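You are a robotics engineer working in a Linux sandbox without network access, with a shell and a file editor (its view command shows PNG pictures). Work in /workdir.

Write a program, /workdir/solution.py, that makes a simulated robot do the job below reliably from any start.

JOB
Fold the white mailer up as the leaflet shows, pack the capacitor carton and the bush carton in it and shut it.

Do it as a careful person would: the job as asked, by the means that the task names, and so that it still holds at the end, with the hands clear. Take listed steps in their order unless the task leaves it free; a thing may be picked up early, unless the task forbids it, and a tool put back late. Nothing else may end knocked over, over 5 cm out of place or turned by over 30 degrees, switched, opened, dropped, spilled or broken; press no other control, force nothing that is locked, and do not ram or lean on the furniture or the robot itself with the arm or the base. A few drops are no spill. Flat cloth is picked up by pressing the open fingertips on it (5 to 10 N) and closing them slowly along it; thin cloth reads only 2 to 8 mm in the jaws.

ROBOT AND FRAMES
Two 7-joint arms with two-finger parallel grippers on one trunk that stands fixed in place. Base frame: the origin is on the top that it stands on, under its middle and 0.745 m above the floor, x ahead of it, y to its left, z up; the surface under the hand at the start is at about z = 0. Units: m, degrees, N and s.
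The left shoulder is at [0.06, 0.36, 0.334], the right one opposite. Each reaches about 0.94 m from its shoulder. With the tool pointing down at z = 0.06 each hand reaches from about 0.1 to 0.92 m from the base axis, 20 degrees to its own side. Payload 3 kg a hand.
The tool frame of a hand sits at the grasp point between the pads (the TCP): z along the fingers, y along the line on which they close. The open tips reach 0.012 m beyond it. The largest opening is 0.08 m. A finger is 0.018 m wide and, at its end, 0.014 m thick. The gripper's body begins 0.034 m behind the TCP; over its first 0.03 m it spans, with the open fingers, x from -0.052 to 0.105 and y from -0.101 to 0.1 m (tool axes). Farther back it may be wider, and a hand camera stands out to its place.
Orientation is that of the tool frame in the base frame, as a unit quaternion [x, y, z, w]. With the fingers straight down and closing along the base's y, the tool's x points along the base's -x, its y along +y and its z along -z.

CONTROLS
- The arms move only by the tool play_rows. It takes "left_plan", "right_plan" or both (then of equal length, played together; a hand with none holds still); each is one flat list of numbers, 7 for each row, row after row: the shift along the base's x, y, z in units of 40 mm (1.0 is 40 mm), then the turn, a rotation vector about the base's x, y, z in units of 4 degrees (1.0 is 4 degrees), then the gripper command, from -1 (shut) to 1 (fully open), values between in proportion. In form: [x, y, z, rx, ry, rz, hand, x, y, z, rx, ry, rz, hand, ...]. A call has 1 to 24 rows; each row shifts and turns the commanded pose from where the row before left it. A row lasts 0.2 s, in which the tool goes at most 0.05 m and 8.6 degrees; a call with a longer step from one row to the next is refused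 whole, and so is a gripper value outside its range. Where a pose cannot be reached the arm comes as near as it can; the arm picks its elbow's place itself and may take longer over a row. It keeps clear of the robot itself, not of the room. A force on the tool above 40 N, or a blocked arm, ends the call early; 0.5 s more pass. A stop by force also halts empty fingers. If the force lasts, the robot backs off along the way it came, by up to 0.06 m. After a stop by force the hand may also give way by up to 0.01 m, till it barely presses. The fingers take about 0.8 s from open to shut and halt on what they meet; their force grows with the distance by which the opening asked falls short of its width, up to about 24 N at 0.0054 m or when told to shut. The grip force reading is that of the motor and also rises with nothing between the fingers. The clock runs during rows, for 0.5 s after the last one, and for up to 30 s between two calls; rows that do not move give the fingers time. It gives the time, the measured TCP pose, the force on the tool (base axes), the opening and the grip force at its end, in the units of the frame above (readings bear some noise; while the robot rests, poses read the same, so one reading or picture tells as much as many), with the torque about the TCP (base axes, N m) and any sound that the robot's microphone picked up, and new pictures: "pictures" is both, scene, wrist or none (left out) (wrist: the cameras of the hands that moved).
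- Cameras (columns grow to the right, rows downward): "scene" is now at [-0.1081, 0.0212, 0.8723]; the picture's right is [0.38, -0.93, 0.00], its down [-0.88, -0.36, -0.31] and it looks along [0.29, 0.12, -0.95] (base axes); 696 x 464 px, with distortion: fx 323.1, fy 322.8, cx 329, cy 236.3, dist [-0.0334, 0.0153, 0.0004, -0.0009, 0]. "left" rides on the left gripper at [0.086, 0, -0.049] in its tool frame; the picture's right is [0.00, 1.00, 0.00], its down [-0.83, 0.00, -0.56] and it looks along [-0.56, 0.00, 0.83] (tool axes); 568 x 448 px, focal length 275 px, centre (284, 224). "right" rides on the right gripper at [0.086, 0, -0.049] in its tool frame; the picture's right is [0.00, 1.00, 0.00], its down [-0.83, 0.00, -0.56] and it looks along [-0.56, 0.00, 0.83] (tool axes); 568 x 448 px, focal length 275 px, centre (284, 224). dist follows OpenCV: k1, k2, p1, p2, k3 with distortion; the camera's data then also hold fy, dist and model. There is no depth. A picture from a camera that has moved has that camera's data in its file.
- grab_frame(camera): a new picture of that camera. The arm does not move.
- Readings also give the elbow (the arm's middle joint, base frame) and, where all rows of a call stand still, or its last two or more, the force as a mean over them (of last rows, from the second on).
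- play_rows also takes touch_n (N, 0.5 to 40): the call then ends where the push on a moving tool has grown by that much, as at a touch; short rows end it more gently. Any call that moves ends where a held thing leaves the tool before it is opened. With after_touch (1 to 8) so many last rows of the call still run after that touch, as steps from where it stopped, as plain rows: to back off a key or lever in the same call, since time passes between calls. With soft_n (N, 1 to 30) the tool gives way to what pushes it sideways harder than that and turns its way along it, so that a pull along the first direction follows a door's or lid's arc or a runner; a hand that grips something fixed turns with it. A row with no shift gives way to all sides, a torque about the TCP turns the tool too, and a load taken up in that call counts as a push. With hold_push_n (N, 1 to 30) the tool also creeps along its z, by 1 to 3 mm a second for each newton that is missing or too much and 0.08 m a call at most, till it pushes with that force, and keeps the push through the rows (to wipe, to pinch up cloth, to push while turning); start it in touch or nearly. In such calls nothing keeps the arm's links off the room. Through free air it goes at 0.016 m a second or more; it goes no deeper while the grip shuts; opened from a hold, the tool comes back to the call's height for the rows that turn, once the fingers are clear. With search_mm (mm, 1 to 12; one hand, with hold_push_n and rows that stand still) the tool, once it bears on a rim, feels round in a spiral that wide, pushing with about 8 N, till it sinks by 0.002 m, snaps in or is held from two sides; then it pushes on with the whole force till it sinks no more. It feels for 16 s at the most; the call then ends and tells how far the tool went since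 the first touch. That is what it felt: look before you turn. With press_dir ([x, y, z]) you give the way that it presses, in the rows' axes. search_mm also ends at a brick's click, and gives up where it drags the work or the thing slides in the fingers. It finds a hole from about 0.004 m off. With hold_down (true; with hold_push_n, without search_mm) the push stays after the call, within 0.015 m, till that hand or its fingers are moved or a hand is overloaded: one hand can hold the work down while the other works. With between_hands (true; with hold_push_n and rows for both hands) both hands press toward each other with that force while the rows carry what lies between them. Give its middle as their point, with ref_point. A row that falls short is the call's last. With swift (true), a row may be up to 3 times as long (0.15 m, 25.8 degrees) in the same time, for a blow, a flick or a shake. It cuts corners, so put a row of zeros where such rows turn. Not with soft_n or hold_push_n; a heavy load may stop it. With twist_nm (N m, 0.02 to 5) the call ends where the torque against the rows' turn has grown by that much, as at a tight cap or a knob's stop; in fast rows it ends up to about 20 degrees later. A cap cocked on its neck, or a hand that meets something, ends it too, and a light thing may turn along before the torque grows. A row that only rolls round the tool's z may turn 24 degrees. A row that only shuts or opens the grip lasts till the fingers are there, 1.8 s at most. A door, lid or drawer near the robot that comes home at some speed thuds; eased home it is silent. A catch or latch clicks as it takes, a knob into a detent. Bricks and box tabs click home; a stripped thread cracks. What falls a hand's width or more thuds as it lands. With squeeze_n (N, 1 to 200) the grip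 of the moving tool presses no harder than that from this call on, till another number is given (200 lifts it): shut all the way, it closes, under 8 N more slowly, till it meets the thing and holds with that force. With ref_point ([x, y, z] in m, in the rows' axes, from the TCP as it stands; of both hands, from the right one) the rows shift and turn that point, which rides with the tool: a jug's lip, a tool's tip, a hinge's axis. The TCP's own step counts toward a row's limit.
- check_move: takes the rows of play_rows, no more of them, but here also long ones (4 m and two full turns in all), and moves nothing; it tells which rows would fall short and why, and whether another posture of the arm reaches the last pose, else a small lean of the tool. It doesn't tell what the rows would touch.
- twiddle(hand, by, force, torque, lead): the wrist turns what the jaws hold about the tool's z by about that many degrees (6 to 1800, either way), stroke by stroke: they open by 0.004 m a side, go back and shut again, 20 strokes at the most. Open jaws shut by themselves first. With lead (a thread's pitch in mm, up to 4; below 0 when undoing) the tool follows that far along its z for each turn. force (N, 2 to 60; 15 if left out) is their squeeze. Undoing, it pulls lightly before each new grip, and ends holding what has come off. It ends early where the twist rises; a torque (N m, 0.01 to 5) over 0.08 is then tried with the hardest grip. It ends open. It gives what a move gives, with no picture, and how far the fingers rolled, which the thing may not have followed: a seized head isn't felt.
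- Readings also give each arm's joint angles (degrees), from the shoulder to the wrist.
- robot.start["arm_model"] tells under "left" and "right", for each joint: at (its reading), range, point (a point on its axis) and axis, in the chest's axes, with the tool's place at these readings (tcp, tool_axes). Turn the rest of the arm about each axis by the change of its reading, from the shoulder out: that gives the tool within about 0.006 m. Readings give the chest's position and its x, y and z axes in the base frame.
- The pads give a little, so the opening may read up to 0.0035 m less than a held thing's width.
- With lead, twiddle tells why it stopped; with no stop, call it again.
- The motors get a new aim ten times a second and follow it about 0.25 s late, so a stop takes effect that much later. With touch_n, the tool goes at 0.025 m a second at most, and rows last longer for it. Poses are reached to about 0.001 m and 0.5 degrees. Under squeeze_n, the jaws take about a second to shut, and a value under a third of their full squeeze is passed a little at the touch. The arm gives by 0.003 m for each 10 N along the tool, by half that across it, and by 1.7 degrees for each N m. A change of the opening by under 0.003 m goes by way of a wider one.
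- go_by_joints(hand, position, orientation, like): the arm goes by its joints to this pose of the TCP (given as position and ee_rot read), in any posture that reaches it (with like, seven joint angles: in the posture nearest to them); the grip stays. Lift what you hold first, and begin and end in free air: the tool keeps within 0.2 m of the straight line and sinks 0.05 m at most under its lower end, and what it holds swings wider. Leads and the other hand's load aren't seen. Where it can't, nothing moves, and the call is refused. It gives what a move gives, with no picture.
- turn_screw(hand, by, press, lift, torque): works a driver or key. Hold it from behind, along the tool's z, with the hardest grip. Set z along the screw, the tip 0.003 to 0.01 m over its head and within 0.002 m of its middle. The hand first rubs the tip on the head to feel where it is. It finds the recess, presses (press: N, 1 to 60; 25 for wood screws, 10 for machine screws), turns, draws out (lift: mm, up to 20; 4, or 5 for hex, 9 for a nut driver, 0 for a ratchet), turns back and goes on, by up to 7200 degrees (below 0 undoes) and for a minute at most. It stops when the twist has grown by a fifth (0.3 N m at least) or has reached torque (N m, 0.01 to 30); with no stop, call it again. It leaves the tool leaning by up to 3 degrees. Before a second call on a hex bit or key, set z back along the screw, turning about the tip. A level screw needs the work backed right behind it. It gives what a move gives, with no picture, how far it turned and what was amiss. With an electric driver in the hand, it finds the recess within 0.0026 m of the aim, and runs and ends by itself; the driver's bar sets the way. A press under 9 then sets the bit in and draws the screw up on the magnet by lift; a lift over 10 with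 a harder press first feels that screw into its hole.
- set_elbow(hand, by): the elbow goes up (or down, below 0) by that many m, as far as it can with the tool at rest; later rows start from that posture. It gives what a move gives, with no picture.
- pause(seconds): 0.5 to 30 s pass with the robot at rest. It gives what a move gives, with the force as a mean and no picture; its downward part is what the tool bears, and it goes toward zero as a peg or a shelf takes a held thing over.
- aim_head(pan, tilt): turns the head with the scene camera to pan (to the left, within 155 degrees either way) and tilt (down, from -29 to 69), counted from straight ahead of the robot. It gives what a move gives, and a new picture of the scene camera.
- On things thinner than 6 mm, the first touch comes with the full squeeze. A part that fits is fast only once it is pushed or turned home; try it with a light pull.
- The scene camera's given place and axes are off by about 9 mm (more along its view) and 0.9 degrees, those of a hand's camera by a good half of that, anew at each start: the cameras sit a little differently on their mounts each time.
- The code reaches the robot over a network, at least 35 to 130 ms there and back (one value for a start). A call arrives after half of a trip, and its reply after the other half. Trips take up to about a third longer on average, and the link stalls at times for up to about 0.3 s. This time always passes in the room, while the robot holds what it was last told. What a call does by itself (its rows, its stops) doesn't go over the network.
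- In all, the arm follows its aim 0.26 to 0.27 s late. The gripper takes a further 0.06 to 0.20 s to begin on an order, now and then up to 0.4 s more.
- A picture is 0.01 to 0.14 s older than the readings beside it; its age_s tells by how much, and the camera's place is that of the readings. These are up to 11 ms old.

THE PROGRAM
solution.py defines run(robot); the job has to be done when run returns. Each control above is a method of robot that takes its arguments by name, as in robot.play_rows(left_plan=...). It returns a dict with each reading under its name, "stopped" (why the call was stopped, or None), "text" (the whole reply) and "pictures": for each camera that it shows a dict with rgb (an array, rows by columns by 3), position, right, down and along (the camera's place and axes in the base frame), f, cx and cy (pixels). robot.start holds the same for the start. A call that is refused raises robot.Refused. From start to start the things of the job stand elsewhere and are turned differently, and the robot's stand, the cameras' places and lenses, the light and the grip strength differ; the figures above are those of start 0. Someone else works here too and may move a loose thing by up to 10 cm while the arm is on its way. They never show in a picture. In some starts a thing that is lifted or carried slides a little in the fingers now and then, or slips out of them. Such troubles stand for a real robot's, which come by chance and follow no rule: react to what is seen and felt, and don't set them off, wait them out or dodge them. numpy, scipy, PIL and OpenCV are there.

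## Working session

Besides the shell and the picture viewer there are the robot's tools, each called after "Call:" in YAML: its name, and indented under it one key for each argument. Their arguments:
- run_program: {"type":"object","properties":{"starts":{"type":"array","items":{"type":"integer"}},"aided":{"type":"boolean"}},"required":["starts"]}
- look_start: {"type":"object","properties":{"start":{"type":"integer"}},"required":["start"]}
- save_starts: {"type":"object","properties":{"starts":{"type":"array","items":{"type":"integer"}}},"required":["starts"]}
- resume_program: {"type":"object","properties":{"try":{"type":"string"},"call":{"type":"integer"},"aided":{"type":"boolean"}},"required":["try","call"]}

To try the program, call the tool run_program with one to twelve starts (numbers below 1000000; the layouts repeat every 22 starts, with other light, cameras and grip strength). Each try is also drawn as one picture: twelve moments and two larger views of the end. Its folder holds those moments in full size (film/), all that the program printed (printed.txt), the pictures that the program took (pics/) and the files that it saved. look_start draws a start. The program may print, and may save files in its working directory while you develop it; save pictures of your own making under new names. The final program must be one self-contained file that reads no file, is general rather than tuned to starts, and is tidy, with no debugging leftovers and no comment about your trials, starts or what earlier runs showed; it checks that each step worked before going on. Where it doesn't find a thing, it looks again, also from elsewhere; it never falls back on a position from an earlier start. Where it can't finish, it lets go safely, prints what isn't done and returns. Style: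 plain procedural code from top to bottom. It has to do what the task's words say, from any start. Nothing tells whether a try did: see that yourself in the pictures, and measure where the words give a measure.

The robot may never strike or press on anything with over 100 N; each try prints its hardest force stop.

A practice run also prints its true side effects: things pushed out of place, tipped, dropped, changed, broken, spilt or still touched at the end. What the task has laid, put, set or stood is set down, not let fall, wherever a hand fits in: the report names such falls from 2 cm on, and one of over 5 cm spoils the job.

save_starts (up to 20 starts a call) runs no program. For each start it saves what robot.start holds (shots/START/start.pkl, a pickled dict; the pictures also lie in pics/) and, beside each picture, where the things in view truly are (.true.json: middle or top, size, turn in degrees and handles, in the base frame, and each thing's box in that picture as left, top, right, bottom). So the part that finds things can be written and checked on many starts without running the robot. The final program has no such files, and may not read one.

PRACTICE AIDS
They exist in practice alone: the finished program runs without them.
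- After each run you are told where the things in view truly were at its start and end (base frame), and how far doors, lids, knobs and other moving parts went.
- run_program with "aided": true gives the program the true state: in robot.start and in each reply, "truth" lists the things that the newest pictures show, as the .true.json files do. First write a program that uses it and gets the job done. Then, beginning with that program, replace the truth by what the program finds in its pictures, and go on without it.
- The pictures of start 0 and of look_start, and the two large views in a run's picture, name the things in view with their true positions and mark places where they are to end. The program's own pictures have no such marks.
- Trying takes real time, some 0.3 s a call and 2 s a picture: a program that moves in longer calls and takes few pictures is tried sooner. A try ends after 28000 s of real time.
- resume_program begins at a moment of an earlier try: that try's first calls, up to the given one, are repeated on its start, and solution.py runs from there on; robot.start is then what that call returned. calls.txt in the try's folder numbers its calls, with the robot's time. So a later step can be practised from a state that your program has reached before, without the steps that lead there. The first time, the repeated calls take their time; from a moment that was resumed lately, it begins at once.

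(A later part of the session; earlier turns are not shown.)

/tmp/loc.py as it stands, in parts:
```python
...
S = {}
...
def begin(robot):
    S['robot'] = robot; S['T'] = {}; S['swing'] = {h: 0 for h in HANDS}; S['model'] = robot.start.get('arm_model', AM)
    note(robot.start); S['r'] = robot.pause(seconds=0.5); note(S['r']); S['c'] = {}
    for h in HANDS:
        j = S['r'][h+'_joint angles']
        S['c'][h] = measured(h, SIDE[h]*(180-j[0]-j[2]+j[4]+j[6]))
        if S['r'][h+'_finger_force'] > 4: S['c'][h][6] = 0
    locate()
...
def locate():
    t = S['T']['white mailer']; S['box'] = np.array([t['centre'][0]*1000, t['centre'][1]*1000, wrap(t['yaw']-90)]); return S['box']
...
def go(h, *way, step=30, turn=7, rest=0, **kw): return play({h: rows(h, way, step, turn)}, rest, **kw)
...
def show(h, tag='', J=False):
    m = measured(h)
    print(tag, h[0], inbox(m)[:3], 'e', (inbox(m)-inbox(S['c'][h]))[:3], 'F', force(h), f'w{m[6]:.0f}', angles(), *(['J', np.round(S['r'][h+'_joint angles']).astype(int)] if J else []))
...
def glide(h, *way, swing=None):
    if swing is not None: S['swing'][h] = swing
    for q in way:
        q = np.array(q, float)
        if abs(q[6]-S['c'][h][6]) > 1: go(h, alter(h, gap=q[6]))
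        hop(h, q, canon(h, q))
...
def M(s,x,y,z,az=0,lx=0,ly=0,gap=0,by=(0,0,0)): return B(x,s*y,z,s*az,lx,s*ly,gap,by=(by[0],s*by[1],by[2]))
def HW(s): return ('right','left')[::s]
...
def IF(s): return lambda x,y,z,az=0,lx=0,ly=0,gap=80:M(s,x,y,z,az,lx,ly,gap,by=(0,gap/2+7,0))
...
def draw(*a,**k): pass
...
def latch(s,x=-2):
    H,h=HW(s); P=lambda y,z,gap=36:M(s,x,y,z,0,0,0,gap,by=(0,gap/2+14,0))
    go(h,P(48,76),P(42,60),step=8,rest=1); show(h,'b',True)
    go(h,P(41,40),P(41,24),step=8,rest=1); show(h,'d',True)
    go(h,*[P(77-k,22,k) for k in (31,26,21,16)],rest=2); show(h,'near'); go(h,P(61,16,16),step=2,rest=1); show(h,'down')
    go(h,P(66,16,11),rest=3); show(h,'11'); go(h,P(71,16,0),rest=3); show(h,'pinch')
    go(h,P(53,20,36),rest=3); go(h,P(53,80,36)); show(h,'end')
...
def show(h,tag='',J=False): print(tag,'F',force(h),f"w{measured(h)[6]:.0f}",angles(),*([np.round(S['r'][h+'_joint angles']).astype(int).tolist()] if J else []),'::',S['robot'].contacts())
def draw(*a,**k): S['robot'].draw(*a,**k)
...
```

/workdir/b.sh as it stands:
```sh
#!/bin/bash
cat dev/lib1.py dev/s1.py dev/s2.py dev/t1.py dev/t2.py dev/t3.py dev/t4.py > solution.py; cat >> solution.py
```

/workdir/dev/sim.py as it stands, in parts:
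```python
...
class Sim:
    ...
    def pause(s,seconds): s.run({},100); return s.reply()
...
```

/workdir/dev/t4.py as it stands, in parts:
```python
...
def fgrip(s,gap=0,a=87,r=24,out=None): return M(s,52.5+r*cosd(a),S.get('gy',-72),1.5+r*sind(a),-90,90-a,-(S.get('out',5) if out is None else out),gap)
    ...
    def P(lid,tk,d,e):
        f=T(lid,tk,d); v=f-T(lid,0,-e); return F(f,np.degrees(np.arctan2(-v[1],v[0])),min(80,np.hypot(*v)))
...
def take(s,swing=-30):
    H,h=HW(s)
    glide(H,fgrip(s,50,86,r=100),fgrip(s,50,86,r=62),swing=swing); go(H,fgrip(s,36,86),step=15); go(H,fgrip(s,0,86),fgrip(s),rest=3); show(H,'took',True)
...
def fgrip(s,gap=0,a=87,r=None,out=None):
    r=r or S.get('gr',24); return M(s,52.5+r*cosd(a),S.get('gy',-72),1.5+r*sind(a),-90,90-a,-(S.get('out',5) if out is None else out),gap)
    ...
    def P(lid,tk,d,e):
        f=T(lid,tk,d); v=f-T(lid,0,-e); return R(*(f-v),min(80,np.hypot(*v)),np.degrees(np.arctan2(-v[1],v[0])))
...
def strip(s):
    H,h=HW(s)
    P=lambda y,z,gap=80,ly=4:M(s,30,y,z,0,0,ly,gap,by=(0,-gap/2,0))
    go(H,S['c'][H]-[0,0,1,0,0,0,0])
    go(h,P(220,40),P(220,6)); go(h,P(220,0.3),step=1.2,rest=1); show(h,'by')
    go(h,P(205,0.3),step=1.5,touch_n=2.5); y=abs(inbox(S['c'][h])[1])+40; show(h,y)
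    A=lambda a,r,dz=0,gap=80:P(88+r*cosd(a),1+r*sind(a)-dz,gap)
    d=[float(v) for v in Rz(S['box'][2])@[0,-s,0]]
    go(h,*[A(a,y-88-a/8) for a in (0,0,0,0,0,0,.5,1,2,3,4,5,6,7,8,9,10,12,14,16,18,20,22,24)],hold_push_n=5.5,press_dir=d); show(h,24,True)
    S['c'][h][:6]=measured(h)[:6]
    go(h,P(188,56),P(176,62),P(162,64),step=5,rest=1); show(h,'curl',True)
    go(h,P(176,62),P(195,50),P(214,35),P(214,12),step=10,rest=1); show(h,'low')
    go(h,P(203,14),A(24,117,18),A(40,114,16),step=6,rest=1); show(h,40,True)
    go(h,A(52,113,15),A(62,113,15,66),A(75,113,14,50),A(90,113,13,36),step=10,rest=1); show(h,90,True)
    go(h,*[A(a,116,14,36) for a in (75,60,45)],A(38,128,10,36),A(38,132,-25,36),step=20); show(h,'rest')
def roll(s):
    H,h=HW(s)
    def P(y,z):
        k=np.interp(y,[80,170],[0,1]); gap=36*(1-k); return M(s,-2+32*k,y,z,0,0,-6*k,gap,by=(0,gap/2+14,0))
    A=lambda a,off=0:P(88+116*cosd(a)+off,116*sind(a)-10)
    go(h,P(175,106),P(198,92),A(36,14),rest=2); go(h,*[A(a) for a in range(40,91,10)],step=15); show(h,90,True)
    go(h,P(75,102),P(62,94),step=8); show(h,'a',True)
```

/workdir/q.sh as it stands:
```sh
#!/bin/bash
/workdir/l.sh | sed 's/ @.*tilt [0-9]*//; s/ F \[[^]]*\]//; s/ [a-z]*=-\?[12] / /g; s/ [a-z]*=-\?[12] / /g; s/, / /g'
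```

Call:
resume_program:
  try: "085_start0"
  call: 175
  aided: true

```text
start 0: the program ran to its end; ended at 405 s after 22 calls; force stops 0; side effects: spares mailer front is still touched; picture: runs/106_start0/film.png
truly, at the start (base frame, m): white mailer middle [0.19, -0.055, 0.002], turned 111.0 degrees; capacitor carton middle [0.035, 0.228, 0.009], turned -47.0 degrees; white mailer inside top [0.187, -0.057, 0.003], turned 111.0 degrees; bush carton middle [0.17, 0.215, 0.009], turned -129.0 degrees; mailer leaflet middle [0.495, -0.199, 0.133], turned -80.0 degrees; yellow t-shirt middle [0.311, 0.308, 0.032], its own corners (two of the hem, then the upper outer ends) [[0.29, 0.365, 0.001], [0.337, 0.315, 0.001], [0.301, 0.202, 0.004], [0.275, 0.28, 0.001]], the middle of its top edge [0.278, 0.293, 0.059], 18% lying open; switch base leaflet middle [0.579, 0.662, 0.468], turned -90.0 degrees; green shorts middle [0.601, 0.264, 0.031], its own corners (two of the hem, then the upper outer ends) [[0.638, 0.233, 0.001], [0.675, 0.33, 0.002], [0.484, 0.33, 0.002], [0.559, 0.211, 0.002]], the middle of its top edge [0.5, 0.178, 0.001], 22% lying open; white mailer left front ear middle [0.304, -0.127, 0.002], turned to -0.0 degrees (shut 90.0, open 0.0); white mailer front wall middle [0.267, -0.026, 0.002], turned to 0.0 degrees (shut 90.0, open 0.0); white mailer right front ear middle [0.227, 0.075, 0.002], turned to -0.0 degrees (shut 90.0, open 0.0); white mailer left outer wall middle [0.233, -0.165, 0.002], turned to -0.0 degrees (shut 90.0, open 0.0); white mailer left wall top middle [0.245, -0.196, 0.002], turned to 0.0 degrees (shut 90.0, open 0.0); white mailer left inner wall middle [0.256, -0.226, 0.002], turned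 to 0.0 degrees (shut 90.0, open 0.0)
truly, at the end (base frame, m): white mailer middle [0.225, 0.009, 0.004], turned 102.0 degrees; capacitor carton middle [0.035, 0.228, 0.009], turned -47.0 degrees; white mailer inside top [0.221, 0.009, 0.005], turned 102.0 degrees; bush carton middle [0.17, 0.215, 0.009], turned -129.0 degrees; white mailer right front ear middle [0.238, 0.1, 0.031], turned to 89.4 degrees (shut 90.0, open 0.0); white mailer right inner wall middle [0.208, 0.09, 0.033], turned to 101.1 degrees (shut 90.0, open 0.0); white mailer right outer wall middle [0.206, 0.097, 0.031], turned to 89.6 degrees (shut 90.0, open 0.0); white mailer right wall top middle [0.207, 0.094, 0.061], turned to 78.0 degrees (shut 90.0, open 0.0); white mailer front wall middle [0.278, 0.021, 0.033], turned to 86.6 degrees (shut 90.0, open 0.0); white mailer left back ear middle [0.209, -0.092, 0.036], turned to 59.6 degrees (shut 90.0, open 0.0); white mailer left front ear middle [0.276, -0.074, 0.035], turned to 69.6 degrees (shut 90.0, open 0.0); white mailer left lid wing middle [0.178, -0.099, 0.115], turned to -1.3 degrees (shut 90.0, open 0.0); white mailer right back ear middle [0.174, 0.086, 0.033], turned to 89.4 degrees (shut 90.0, open 0.0); white mailer left outer wall middle [0.25, -0.106, 0.008], turned to 3.1 degrees (shut 90.0, open 0.0); white mailer left wall top middle [0.257, -0.137, 0.012], turned to 34.1 degrees (shut 90.0, open 0.0); white mailer left inner wall middle [0.262, -0.161, 0.033], turned to 1.1 degrees (shut 90.0, open 0.0)
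truly, parts that move: white mailer left front ear turns from 90 (shut) to 0 (open) degrees: -0 at the start, -0 to 77.7 on the way, 69.6 at the end; white mailer front wall turns from 90 (shut) to 0 (open) degrees: 0 at the start, 0 to 86.7 on the way, 86.6 at the end; white mailer right front ear turns from 90 (shut) to 0 (open) degrees: -0 at the start, -0 to 89.4 on the way, 89.4 at the end; white mailer left outer wall turns from 90 (shut) to 0 (open) degrees: -0 at the start, -0 to 15.8 on the way, 3.1 at the end; white mailer left wall top turns from 90 (shut) to 0 (open) degrees: 0 at the start, 0 to 58.9 on the way, 34.1 at the end; white mailer left inner wall turns from 90 (shut) to 0 (open) degrees: 0 at the start, 0 to 14.7 on the way, 1.1 at the end; white mailer right inner wall turns from 90 (shut) to 0 (open) degrees: 101.2 at the start, 101.1 to 101.2 on the way, 101.1 at the end; white mailer right outer wall turns from 90 (shut) to 0 (open) degrees: 89.6 at the start, 89.6 to 89.6 on the way, 89.6 at the end
-0.4  1.4] F [ 0.  -0.3  2.8] w80 F=87 B=82 fe=69 be=62 o=1 t=1 i=1 @[225.  10.   2.] 12 tilt 0
217.67825807333844 r [  30.3 -177.7    4.5] e [0. 0. 0.] F [ 0.1 -0.7  0.4] w80 F=87 B=82 fe=71 be=62 o=1 t=1 i=1 @[225.  10.   2.] 12 tilt 0
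24 r [  30.1 -160.3   55.3] e [0.1 3.5 0. ] F [-0.  -1.1  1.4] w80 F=87 B=82 fe=71 be=62 o=16 t=10 i=9 @[225.  10.   2.] 12 tilt 0 J [  18    4   28  170   17    5 -163]
curl r [  29.4 -123.3   67. ] e [-0.6 -1.3  0.2] F [ 0.6 -2.5  0.9] w80 F=87 B=82 fe=71 be=62 o=4 t=59 i=15 @[225.  11.   2.] 12 tilt 0 J [  22    2   29  168   14    8 -155]
low r [  30.1 -174.    14.3] e [ 0.1  0.1 -0.5] F [-0.6  0.4  0. ] w80 F=87 B=82 fe=71 be=62 o=2 t=26 i=3 @[225.  10.   2.] 12 tilt 0
40 r [  29.4 -135.5   59.9] e [-0.6 -0.1 -1.1] F [-0.6  0.5 -1.3] w80 F=87 B=82 fe=71 be=62 o=15 t=40 i=7 @[225.  10.   3.] 12 tilt 1 J [  26    4   24  169   18    6 -160]
90 r [ 29.7 -69.8 103.1] e [-0.3  0.3  0.9] F [-0.1 -0.1 -0.2] w36 F=86 B=82 fe=71 be=62 o=3 t=34 @[225.   9.   4.] 12 tilt 2 J [  29   -3   28  163   14   17 -147]
rest r [  30.9 -173.5  108.1] e [ 0.9  0.5 -0.4] F [-0.5 -0.3  0.9] w36 F=87 B=82 fe=71 be=62 o=3 t=34 i=1 @[225.   9.   4.] 12 tilt 2
90 r [   1.2 -118.   106.4] e [0.4 0.4 0.1] F [ 0.1  0.3 -0.1] w33 F=87 B=82 fe=71 be=62 o=3 t=34 i=1 @[225.   9.   4.] 12 tilt 2 J [  24  -12   35  170   18   21 -150]
a r [ -1.4 -93.4  93.8] e [ 0.6  0.6 -0.2] F [ 0.4 -0.6  0.5] w36 F=87 fe=71 be=62 o=3 t=34 i=1 @[225.   9.   4.] 12 tilt 2 J [  22   -6   38  168   13   17 -144]
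b r [ -1.5 -72.9  60.4] e [0.5 1.1 0.4] F [-1.1  0.2 -0.2] w36 F=87 B=82 fe=71 be=62 o=3 t=34 @[225.   9.   4.] 12 tilt 1 J [  21    6   34  164  -17   11 -121]
d r [ -1.8 -71.3  22.5] e [ 0.2  1.7 -1.5] F [-0.4 -0.5 -0.2] w36 F=87 B=82 fe=70 be=62 o=3 t=34 i=1 @[225.   9.   4.] 12 tilt 1 J [  32   16   17  160  -42    6 -101]
near r [ -2.  -81.2  21.9] e [-0.   1.8 -0.1] F [-0.   0.  -0.2] w16 F=87 B=82 fe=70 be=62 o=3 t=34 i=1 @[225.   9.   4.] 12 tilt 1
down r [ -1.2 -82.5  15.5] e [ 0.8  0.5 -0.5] F [0.7 0.1 0.2] w16 F=87 B=82 fe=69 be=62 o=3 t=34 i=1 @[225.   9.   4.] 12 tilt 1
11 r [ -0.7 -84.7  15.7] e [ 1.3  0.8 -0.3] F [ 0.1  0.1 -0. ] w11 F=87 B=82 fe=68 be=62 o=3 t=34 i=1 @[225.   9.   4.] 12 tilt 1
pinch r [ -1.2 -84.1  15.3] e [ 0.8  0.9 -0.7] F [-1.  -0.2 -0.1] w0 F=87 B=82 fe=78 be=62 o=3 t=34 i=1 @[226.   9.   4.] 13 tilt 1
end r [ -2.2 -84.7  81.2] e [-0.2  0.3  1.2] F [ 0.2 -0.6 -0.2] w36 F=87 fe=70 be=60 o=3 t=34 i=1 @[225.   9.   4.] 12 tilt 1
```

```bash
cd /workdir; cat >> dev/t4.py <<'E'
def fear(s):
    H,h=HW(s); P=IF(s)
    glide(h,P(72,124,80,15,-4),P(72,124,30,15,-4),swing=0); go(h,P(50,126,27,10,-2),P(28,112,27),P(18,88,27),P(22,68,27),P(33,63,27),step=10,rest=1); show(h,'fe',True)
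    go(h,P(18,72,27),P(18,100,27),P(18,125,50),P(18,130,80)); show(h,'rest')
def bear(s,way=None):
    H,h=HW(s); P=lambda x,y,z,az,lx,ly,gap:M(s,x,y,z,az,lx,ly,gap,by=(0,-gap/2,0))
    way=way or [(-45,121,27,45,14,14,80),(-27,108,27,25,14,12,60),(-21,88,27,5,12,12,36),(-23,66,29,-5,10,14,20),(-31,62,38,-5,12,14,8)]
    glide(h,P(-50,150,75,60,10,10,80),P(-82,146,27,60,12,20,80),P(-82,120,27,60,12,20,80),swing=-10); show(h,'behind',True)
    go(h,P(-66,121,27,60,12,20,80),*[P(*w) for w in way],step=10,rest=1); show(h,'be',True); draw('be'); S['robot'].pause(seconds=25)
    go(h,P(-21,70,33,-5,10,14,20),P(-19,90,29,0,10,10,50),P(-15,125,27,5,10,0,80),P(0,130,80,0,0,0,80)); show(h,'rest')
E
sed -i "s/    go(h,P(205,0.3),step=1.5,touch_n=2.5); y=abs(inbox(S\['c'\]\[h\])\[1\])+40; show(h,y)/    go(h,P(212,0.6),step=1.5); y=212/" dev/t4.py
./q.sh <<'E' | cut -c1-200
begin(Sim((225,10,12),{'front wall':150,'back wall':158})); S['gy']=-66; take(-1); bear(-1); fear(-1)
E
./b.sh <<'E'
NAMES=[('F','front wall'),('B','back wall'),('fe','left front ear'),('be','left back ear'),('o','left outer wall'),('t','left wall top'),('i','left inner wall')]
def main():
    s=-1; H,h=HW(s); S['gy']=-64; S['c'][h][6]=80; locate(); bear(s); fear(s); go(H,fgrip(s,a=84))
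    strip(s); roll(s); latch(s)
E
```

```text
took w3 F=87 B=82 [22 16 18 164 -35 -1 -3] ::  !Lpole:-34 !Lshelf:0 !~l:5 !Lshirt:1
behind w80 F=87 B=77 [-17 27 50 172 -23 -6 -79] :: R.block/-wing:0.4 !~r:6 !R-SHORT:5 !Rj4:174
be w10 F=87 B=73 [-17 29 54 162 -48 8 -114] :: R.block/-wing:0.4 R.block/lid:0.2 R.body/-wing:0.9 R.tip+/-backear:7.5 R.tip-/-backear:4.8 !gap14L.blockR.body
rest w80 F=87 B=75 :: R.tip+/-backear:7.5 R.tip-/-backear:4.8 !gap8L.blockR.body
fe w80 F=87 B=78 [49 13 1 163 -4 4 -139] :: R.fin-/-frontear:2.9 R.tip-/-frontear:0.8 !~r:3 !Rleaf:4 !gap29L.blockR.body
rest w80 F=87 B=79 :: R.fin-/-frontear:1.4 !gap29L.blockR.body !Rj4:174
```

Call:
resume_program:
  try: "085_start0"
  call: 175
  aided: true

```text
start 0: the program ran to its end; ended at 468 s after 44 calls; force stops 0; side effects: spares mailer front is still touched; picture: runs/107_start0/film.png
truly, at the start (base frame, m): white mailer middle [0.19, -0.055, 0.002], turned 111.0 degrees; capacitor carton middle [0.035, 0.228, 0.009], turned -47.0 degrees; white mailer inside top [0.187, -0.057, 0.003], turned 111.0 degrees; bush carton middle [0.17, 0.215, 0.009], turned -129.0 degrees; mailer leaflet middle [0.495, -0.199, 0.133], turned -80.0 degrees; yellow t-shirt middle [0.311, 0.308, 0.032], its own corners (two of the hem, then the upper outer ends) [[0.29, 0.365, 0.001], [0.337, 0.315, 0.001], [0.301, 0.202, 0.004], [0.275, 0.28, 0.001]], the middle of its top edge [0.278, 0.293, 0.059], 18% lying open; switch base leaflet middle [0.579, 0.662, 0.468], turned -90.0 degrees; green shorts middle [0.601, 0.264, 0.031], its own corners (two of the hem, then the upper outer ends) [[0.638, 0.233, 0.001], [0.675, 0.33, 0.002], [0.484, 0.33, 0.002], [0.559, 0.211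, 0.002]], the middle of its top edge [0.5, 0.178, 0.001], 22% lying open; white mailer left front ear middle [0.304, -0.127, 0.002], turned to -0.0 degrees (shut 90.0, open 0.0); white mailer front wall middle [0.267, -0.026, 0.002], turned to 0.0 degrees (shut 90.0, open 0.0); white mailer right front ear middle [0.227, 0.075, 0.002], turned to -0.0 degrees (shut 90.0, open 0.0); white mailer left outer wall middle [0.233, -0.165, 0.002], turned to -0.0 degrees (shut 90.0, open 0.0); white mailer left wall top middle [0.245, -0.196, 0.002], turned to 0.0 degrees (shut 90.0, open 0.0); white mailer left inner wall middle [0.256, -0.226, 0.002], turned to 0.0 degrees (shut 90.0, open 0.0)
truly, at the end (base frame, m): white mailer middle [0.225, 0.01, 0.002], turned 102.0 degrees; capacitor carton middle [0.035, 0.228, 0.009], turned -47.0 degrees; white mailer inside top [0.221, 0.01, 0.003], turned 102.0 degrees; bush carton middle [0.17, 0.215, 0.009], turned -129.0 degrees; white mailer right front ear middle [0.239, 0.1, 0.032], turned to 89.4 degrees (shut 90.0, open 0.0); white mailer right inner wall middle [0.208, 0.09, 0.033], turned to 101.2 degrees (shut 90.0, open 0.0); white mailer right outer wall middle [0.206, 0.097, 0.031], turned to 89.6 degrees (shut 90.0, open 0.0); white mailer right wall top middle [0.207, 0.094, 0.061], turned to 78.0 degrees (shut 90.0, open 0.0); white mailer front wall middle [0.279, 0.022, 0.031], turned to 84.1 degrees (shut 90.0, open 0.0); white mailer left back ear middle [0.209, -0.091, 0.032], turned to 61.8 degrees (shut 90.0, open 0.0); white mailer left lid wing middle [0.178, -0.1, 0.111], turned to -1.3 degrees (shut 90.0, open 0.0); white mailer left front ear middle [0.276, -0.071, 0.032], turned to 75.7 degrees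 (shut 90.0, open 0.0); white mailer right back ear middle [0.174, 0.087, 0.032], turned to 89.4 degrees (shut 90.0, open 0.0); white mailer left outer wall middle [0.249, -0.105, 0.003], turned to 3.1 degrees (shut 90.0, open 0.0); white mailer left wall top middle [0.256, -0.136, 0.007], turned to 29.7 degrees (shut 90.0, open 0.0); white mailer lid middle [0.158, -0.004, 0.11], turned to -1.1 degrees (shut 90.0, open 0.0)
truly, parts that move: white mailer left front ear turns from 90 (shut) to 0 (open) degrees: -0 at the start, -0 to 158.2 on the way, 75.7 at the end; white mailer front wall turns from 90 (shut) to 0 (open) degrees: 0 at the start, 0 to 87.4 on the way, 84.1 at the end; white mailer right front ear turns from 90 (shut) to 0 (open) degrees: -0 at the start, -0 to 89.4 on the way, 89.4 at the end; white mailer left outer wall turns from 90 (shut) to 0 (open) degrees: -0 at the start, -0 to 15.1 on the way, 3.1 at the end; white mailer left wall top turns from 90 (shut) to 0 (open) degrees: 0 at the start, 0 to 61.1 on the way, 29.7 at the end; white mailer left inner wall turns from 90 (shut) to 0 (open) degrees: 0 at the start, 0 to 13.8 on the way, 0.6 at the end; white mailer right inner wall turns from 90 (shut) to 0 (open) degrees: 101.2 at the start, 101.2 to 101.2 on the way, 101.2 at the end; white mailer right outer wall turns from 90 (shut) to 0 (open) degrees: 89.6 at the start, 89.6 to 89.6 on the way, 89.6 at the end
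  2  163   -8    4 -136]
rest r [  17.7 -176.3   79.7] e [-0.3  0.7 -0.3] F [-0.7 -0.1  0.6] w80 F=87 B=82 fe=81 be=63 t=1 i=1 @[225.  11.   2.] 12 tilt 0
by r [  30.8 -179.7    4.7] e [0.8 0.4 1.6] F [-1.3 -0.7  3.3] w80 F=84 B=82 fe=80 be=63 t=1 i=1 @[225.  10.   2.] 12 tilt 0
24 r [  31.2 -160.9   52.7] e [ 1.2 -2.2 -0.3] F [-0.6 -1.9 -0.2] w80 F=84 B=82 fe=81 be=63 o=15 t=10 i=9 @[225.  11.   2.] 12 tilt 0 J [  26    4   22  170   23    4 -167]
curl r [  29.4 -121.2   67.1] e [-0.6  0.9  0.3] F [-0.1 -2.1  2. ] w80 F=84 B=82 fe=81 be=63 o=4 t=61 i=14 @[224.  11.   2.] 12 tilt 0 J [  30    2   21  168   15    8 -156]
low r [  28.9 -173.8   15.6] e [-1.1  0.3  0.8] F [-0.   0.4 -0.4] w80 F=84 B=82 fe=81 be=63 o=1 t=28 i=2 @[224.  11.   2.] 12 tilt 0
40 r [  30.3 -136.    61.8] e [ 0.3 -0.5  0.8] F [ 0.7 -1.   0.1] w80 F=84 B=82 fe=81 be=63 o=11 t=46 i=7 @[224.  11.   2.] 12 tilt 0 J [  34    3   17  169   20    7 -161]
90 r [ 28.4 -69.3 101.3] e [-1.6  0.8 -0.9] F [ 0.8 -1.1  0.3] w36 F=84 B=82 fe=81 be=63 o=3 t=30 @[224.  10.   2.] 12 tilt 0 J [  37   -2   21  163   12   16 -146]
rest r [  30.9 -173.6  108.7] e [0.9 0.5 0.2] F [1.  0.1 0.7] w36 F=84 B=82 fe=81 be=63 o=3 t=30 @[224.  10.   2.] 12 tilt 0
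90 r [   0.5 -118.1  107.1] e [-0.3  0.3  0.8] F [ 0.3 -0.4  0. ] w33 F=84 B=82 fe=81 be=63 o=3 t=30 @[224.  10.   2.] 12 tilt 0 J [  31  -12   27  170   14   21 -148]
a r [ -2.1 -93.2  95.2] e [-0.1  0.8  1.2] F [-0.5  0.4  0.5] w36 F=84 fe=81 be=63 o=3 t=30 @[224.  10.   2.] 12 tilt 0 J [  30   -6   30  168   10   18 -142]
b r [ -1.3 -73.8  59.2] e [ 0.7  0.2 -0.8] F [ 0.5 -0.  -0.4] w36 F=84 B=82 fe=81 be=63 o=3 t=30 @[224.  10.   2.] 12 tilt 0 J [  28    6   27  164  -14   11 -123]
d r [ -2.6 -71.8  24.3] e [-0.6  1.2  0.3] F [1.2 0.7 0.2] w36 F=84 B=82 fe=80 be=63 o=3 t=30 @[224.  10.   2.] 12 tilt 0 J [  40   14   12  161  -32    6 -109]
near r [ -2.5 -80.3  22.8] e [-0.5  2.7  0.8] F [-0.5 -0.   0.1] w16 F=84 B=82 fe=79 be=63 o=3 t=30 @[225.  10.   2.] 12 tilt 0
down r [ -1.8 -81.2  15.9] e [ 0.2  1.8 -0.1] F [-0.6  0.2 -0.6] w16 F=84 B=82 fe=77 be=63 o=3 t=30 @[225.  10.   2.] 12 tilt 0
11 r [ -1.6 -83.8  16.2] e [0.4 1.7 0.2] F [-0.5 -0.1  0.3] w11 F=84 B=82 fe=78 be=63 o=3 t=30 @[225.  10.   2.] 12 tilt 0
pinch r [ -1.9 -83.8  16.2] e [0.1 1.2 0.2] F [-1.4 -0.1  0.2] w0 F=84 B=82 fe=85 be=63 o=3 t=30 @[225.  10.   2.] 13 tilt 0
end r [ -3.8 -85.5  79.5] e [-1.8 -0.5 -0.5] F [0.2 1.  0. ] w36 F=84 fe=76 be=62 o=3 t=30 @[225.  10.   2.] 12 tilt 0
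```

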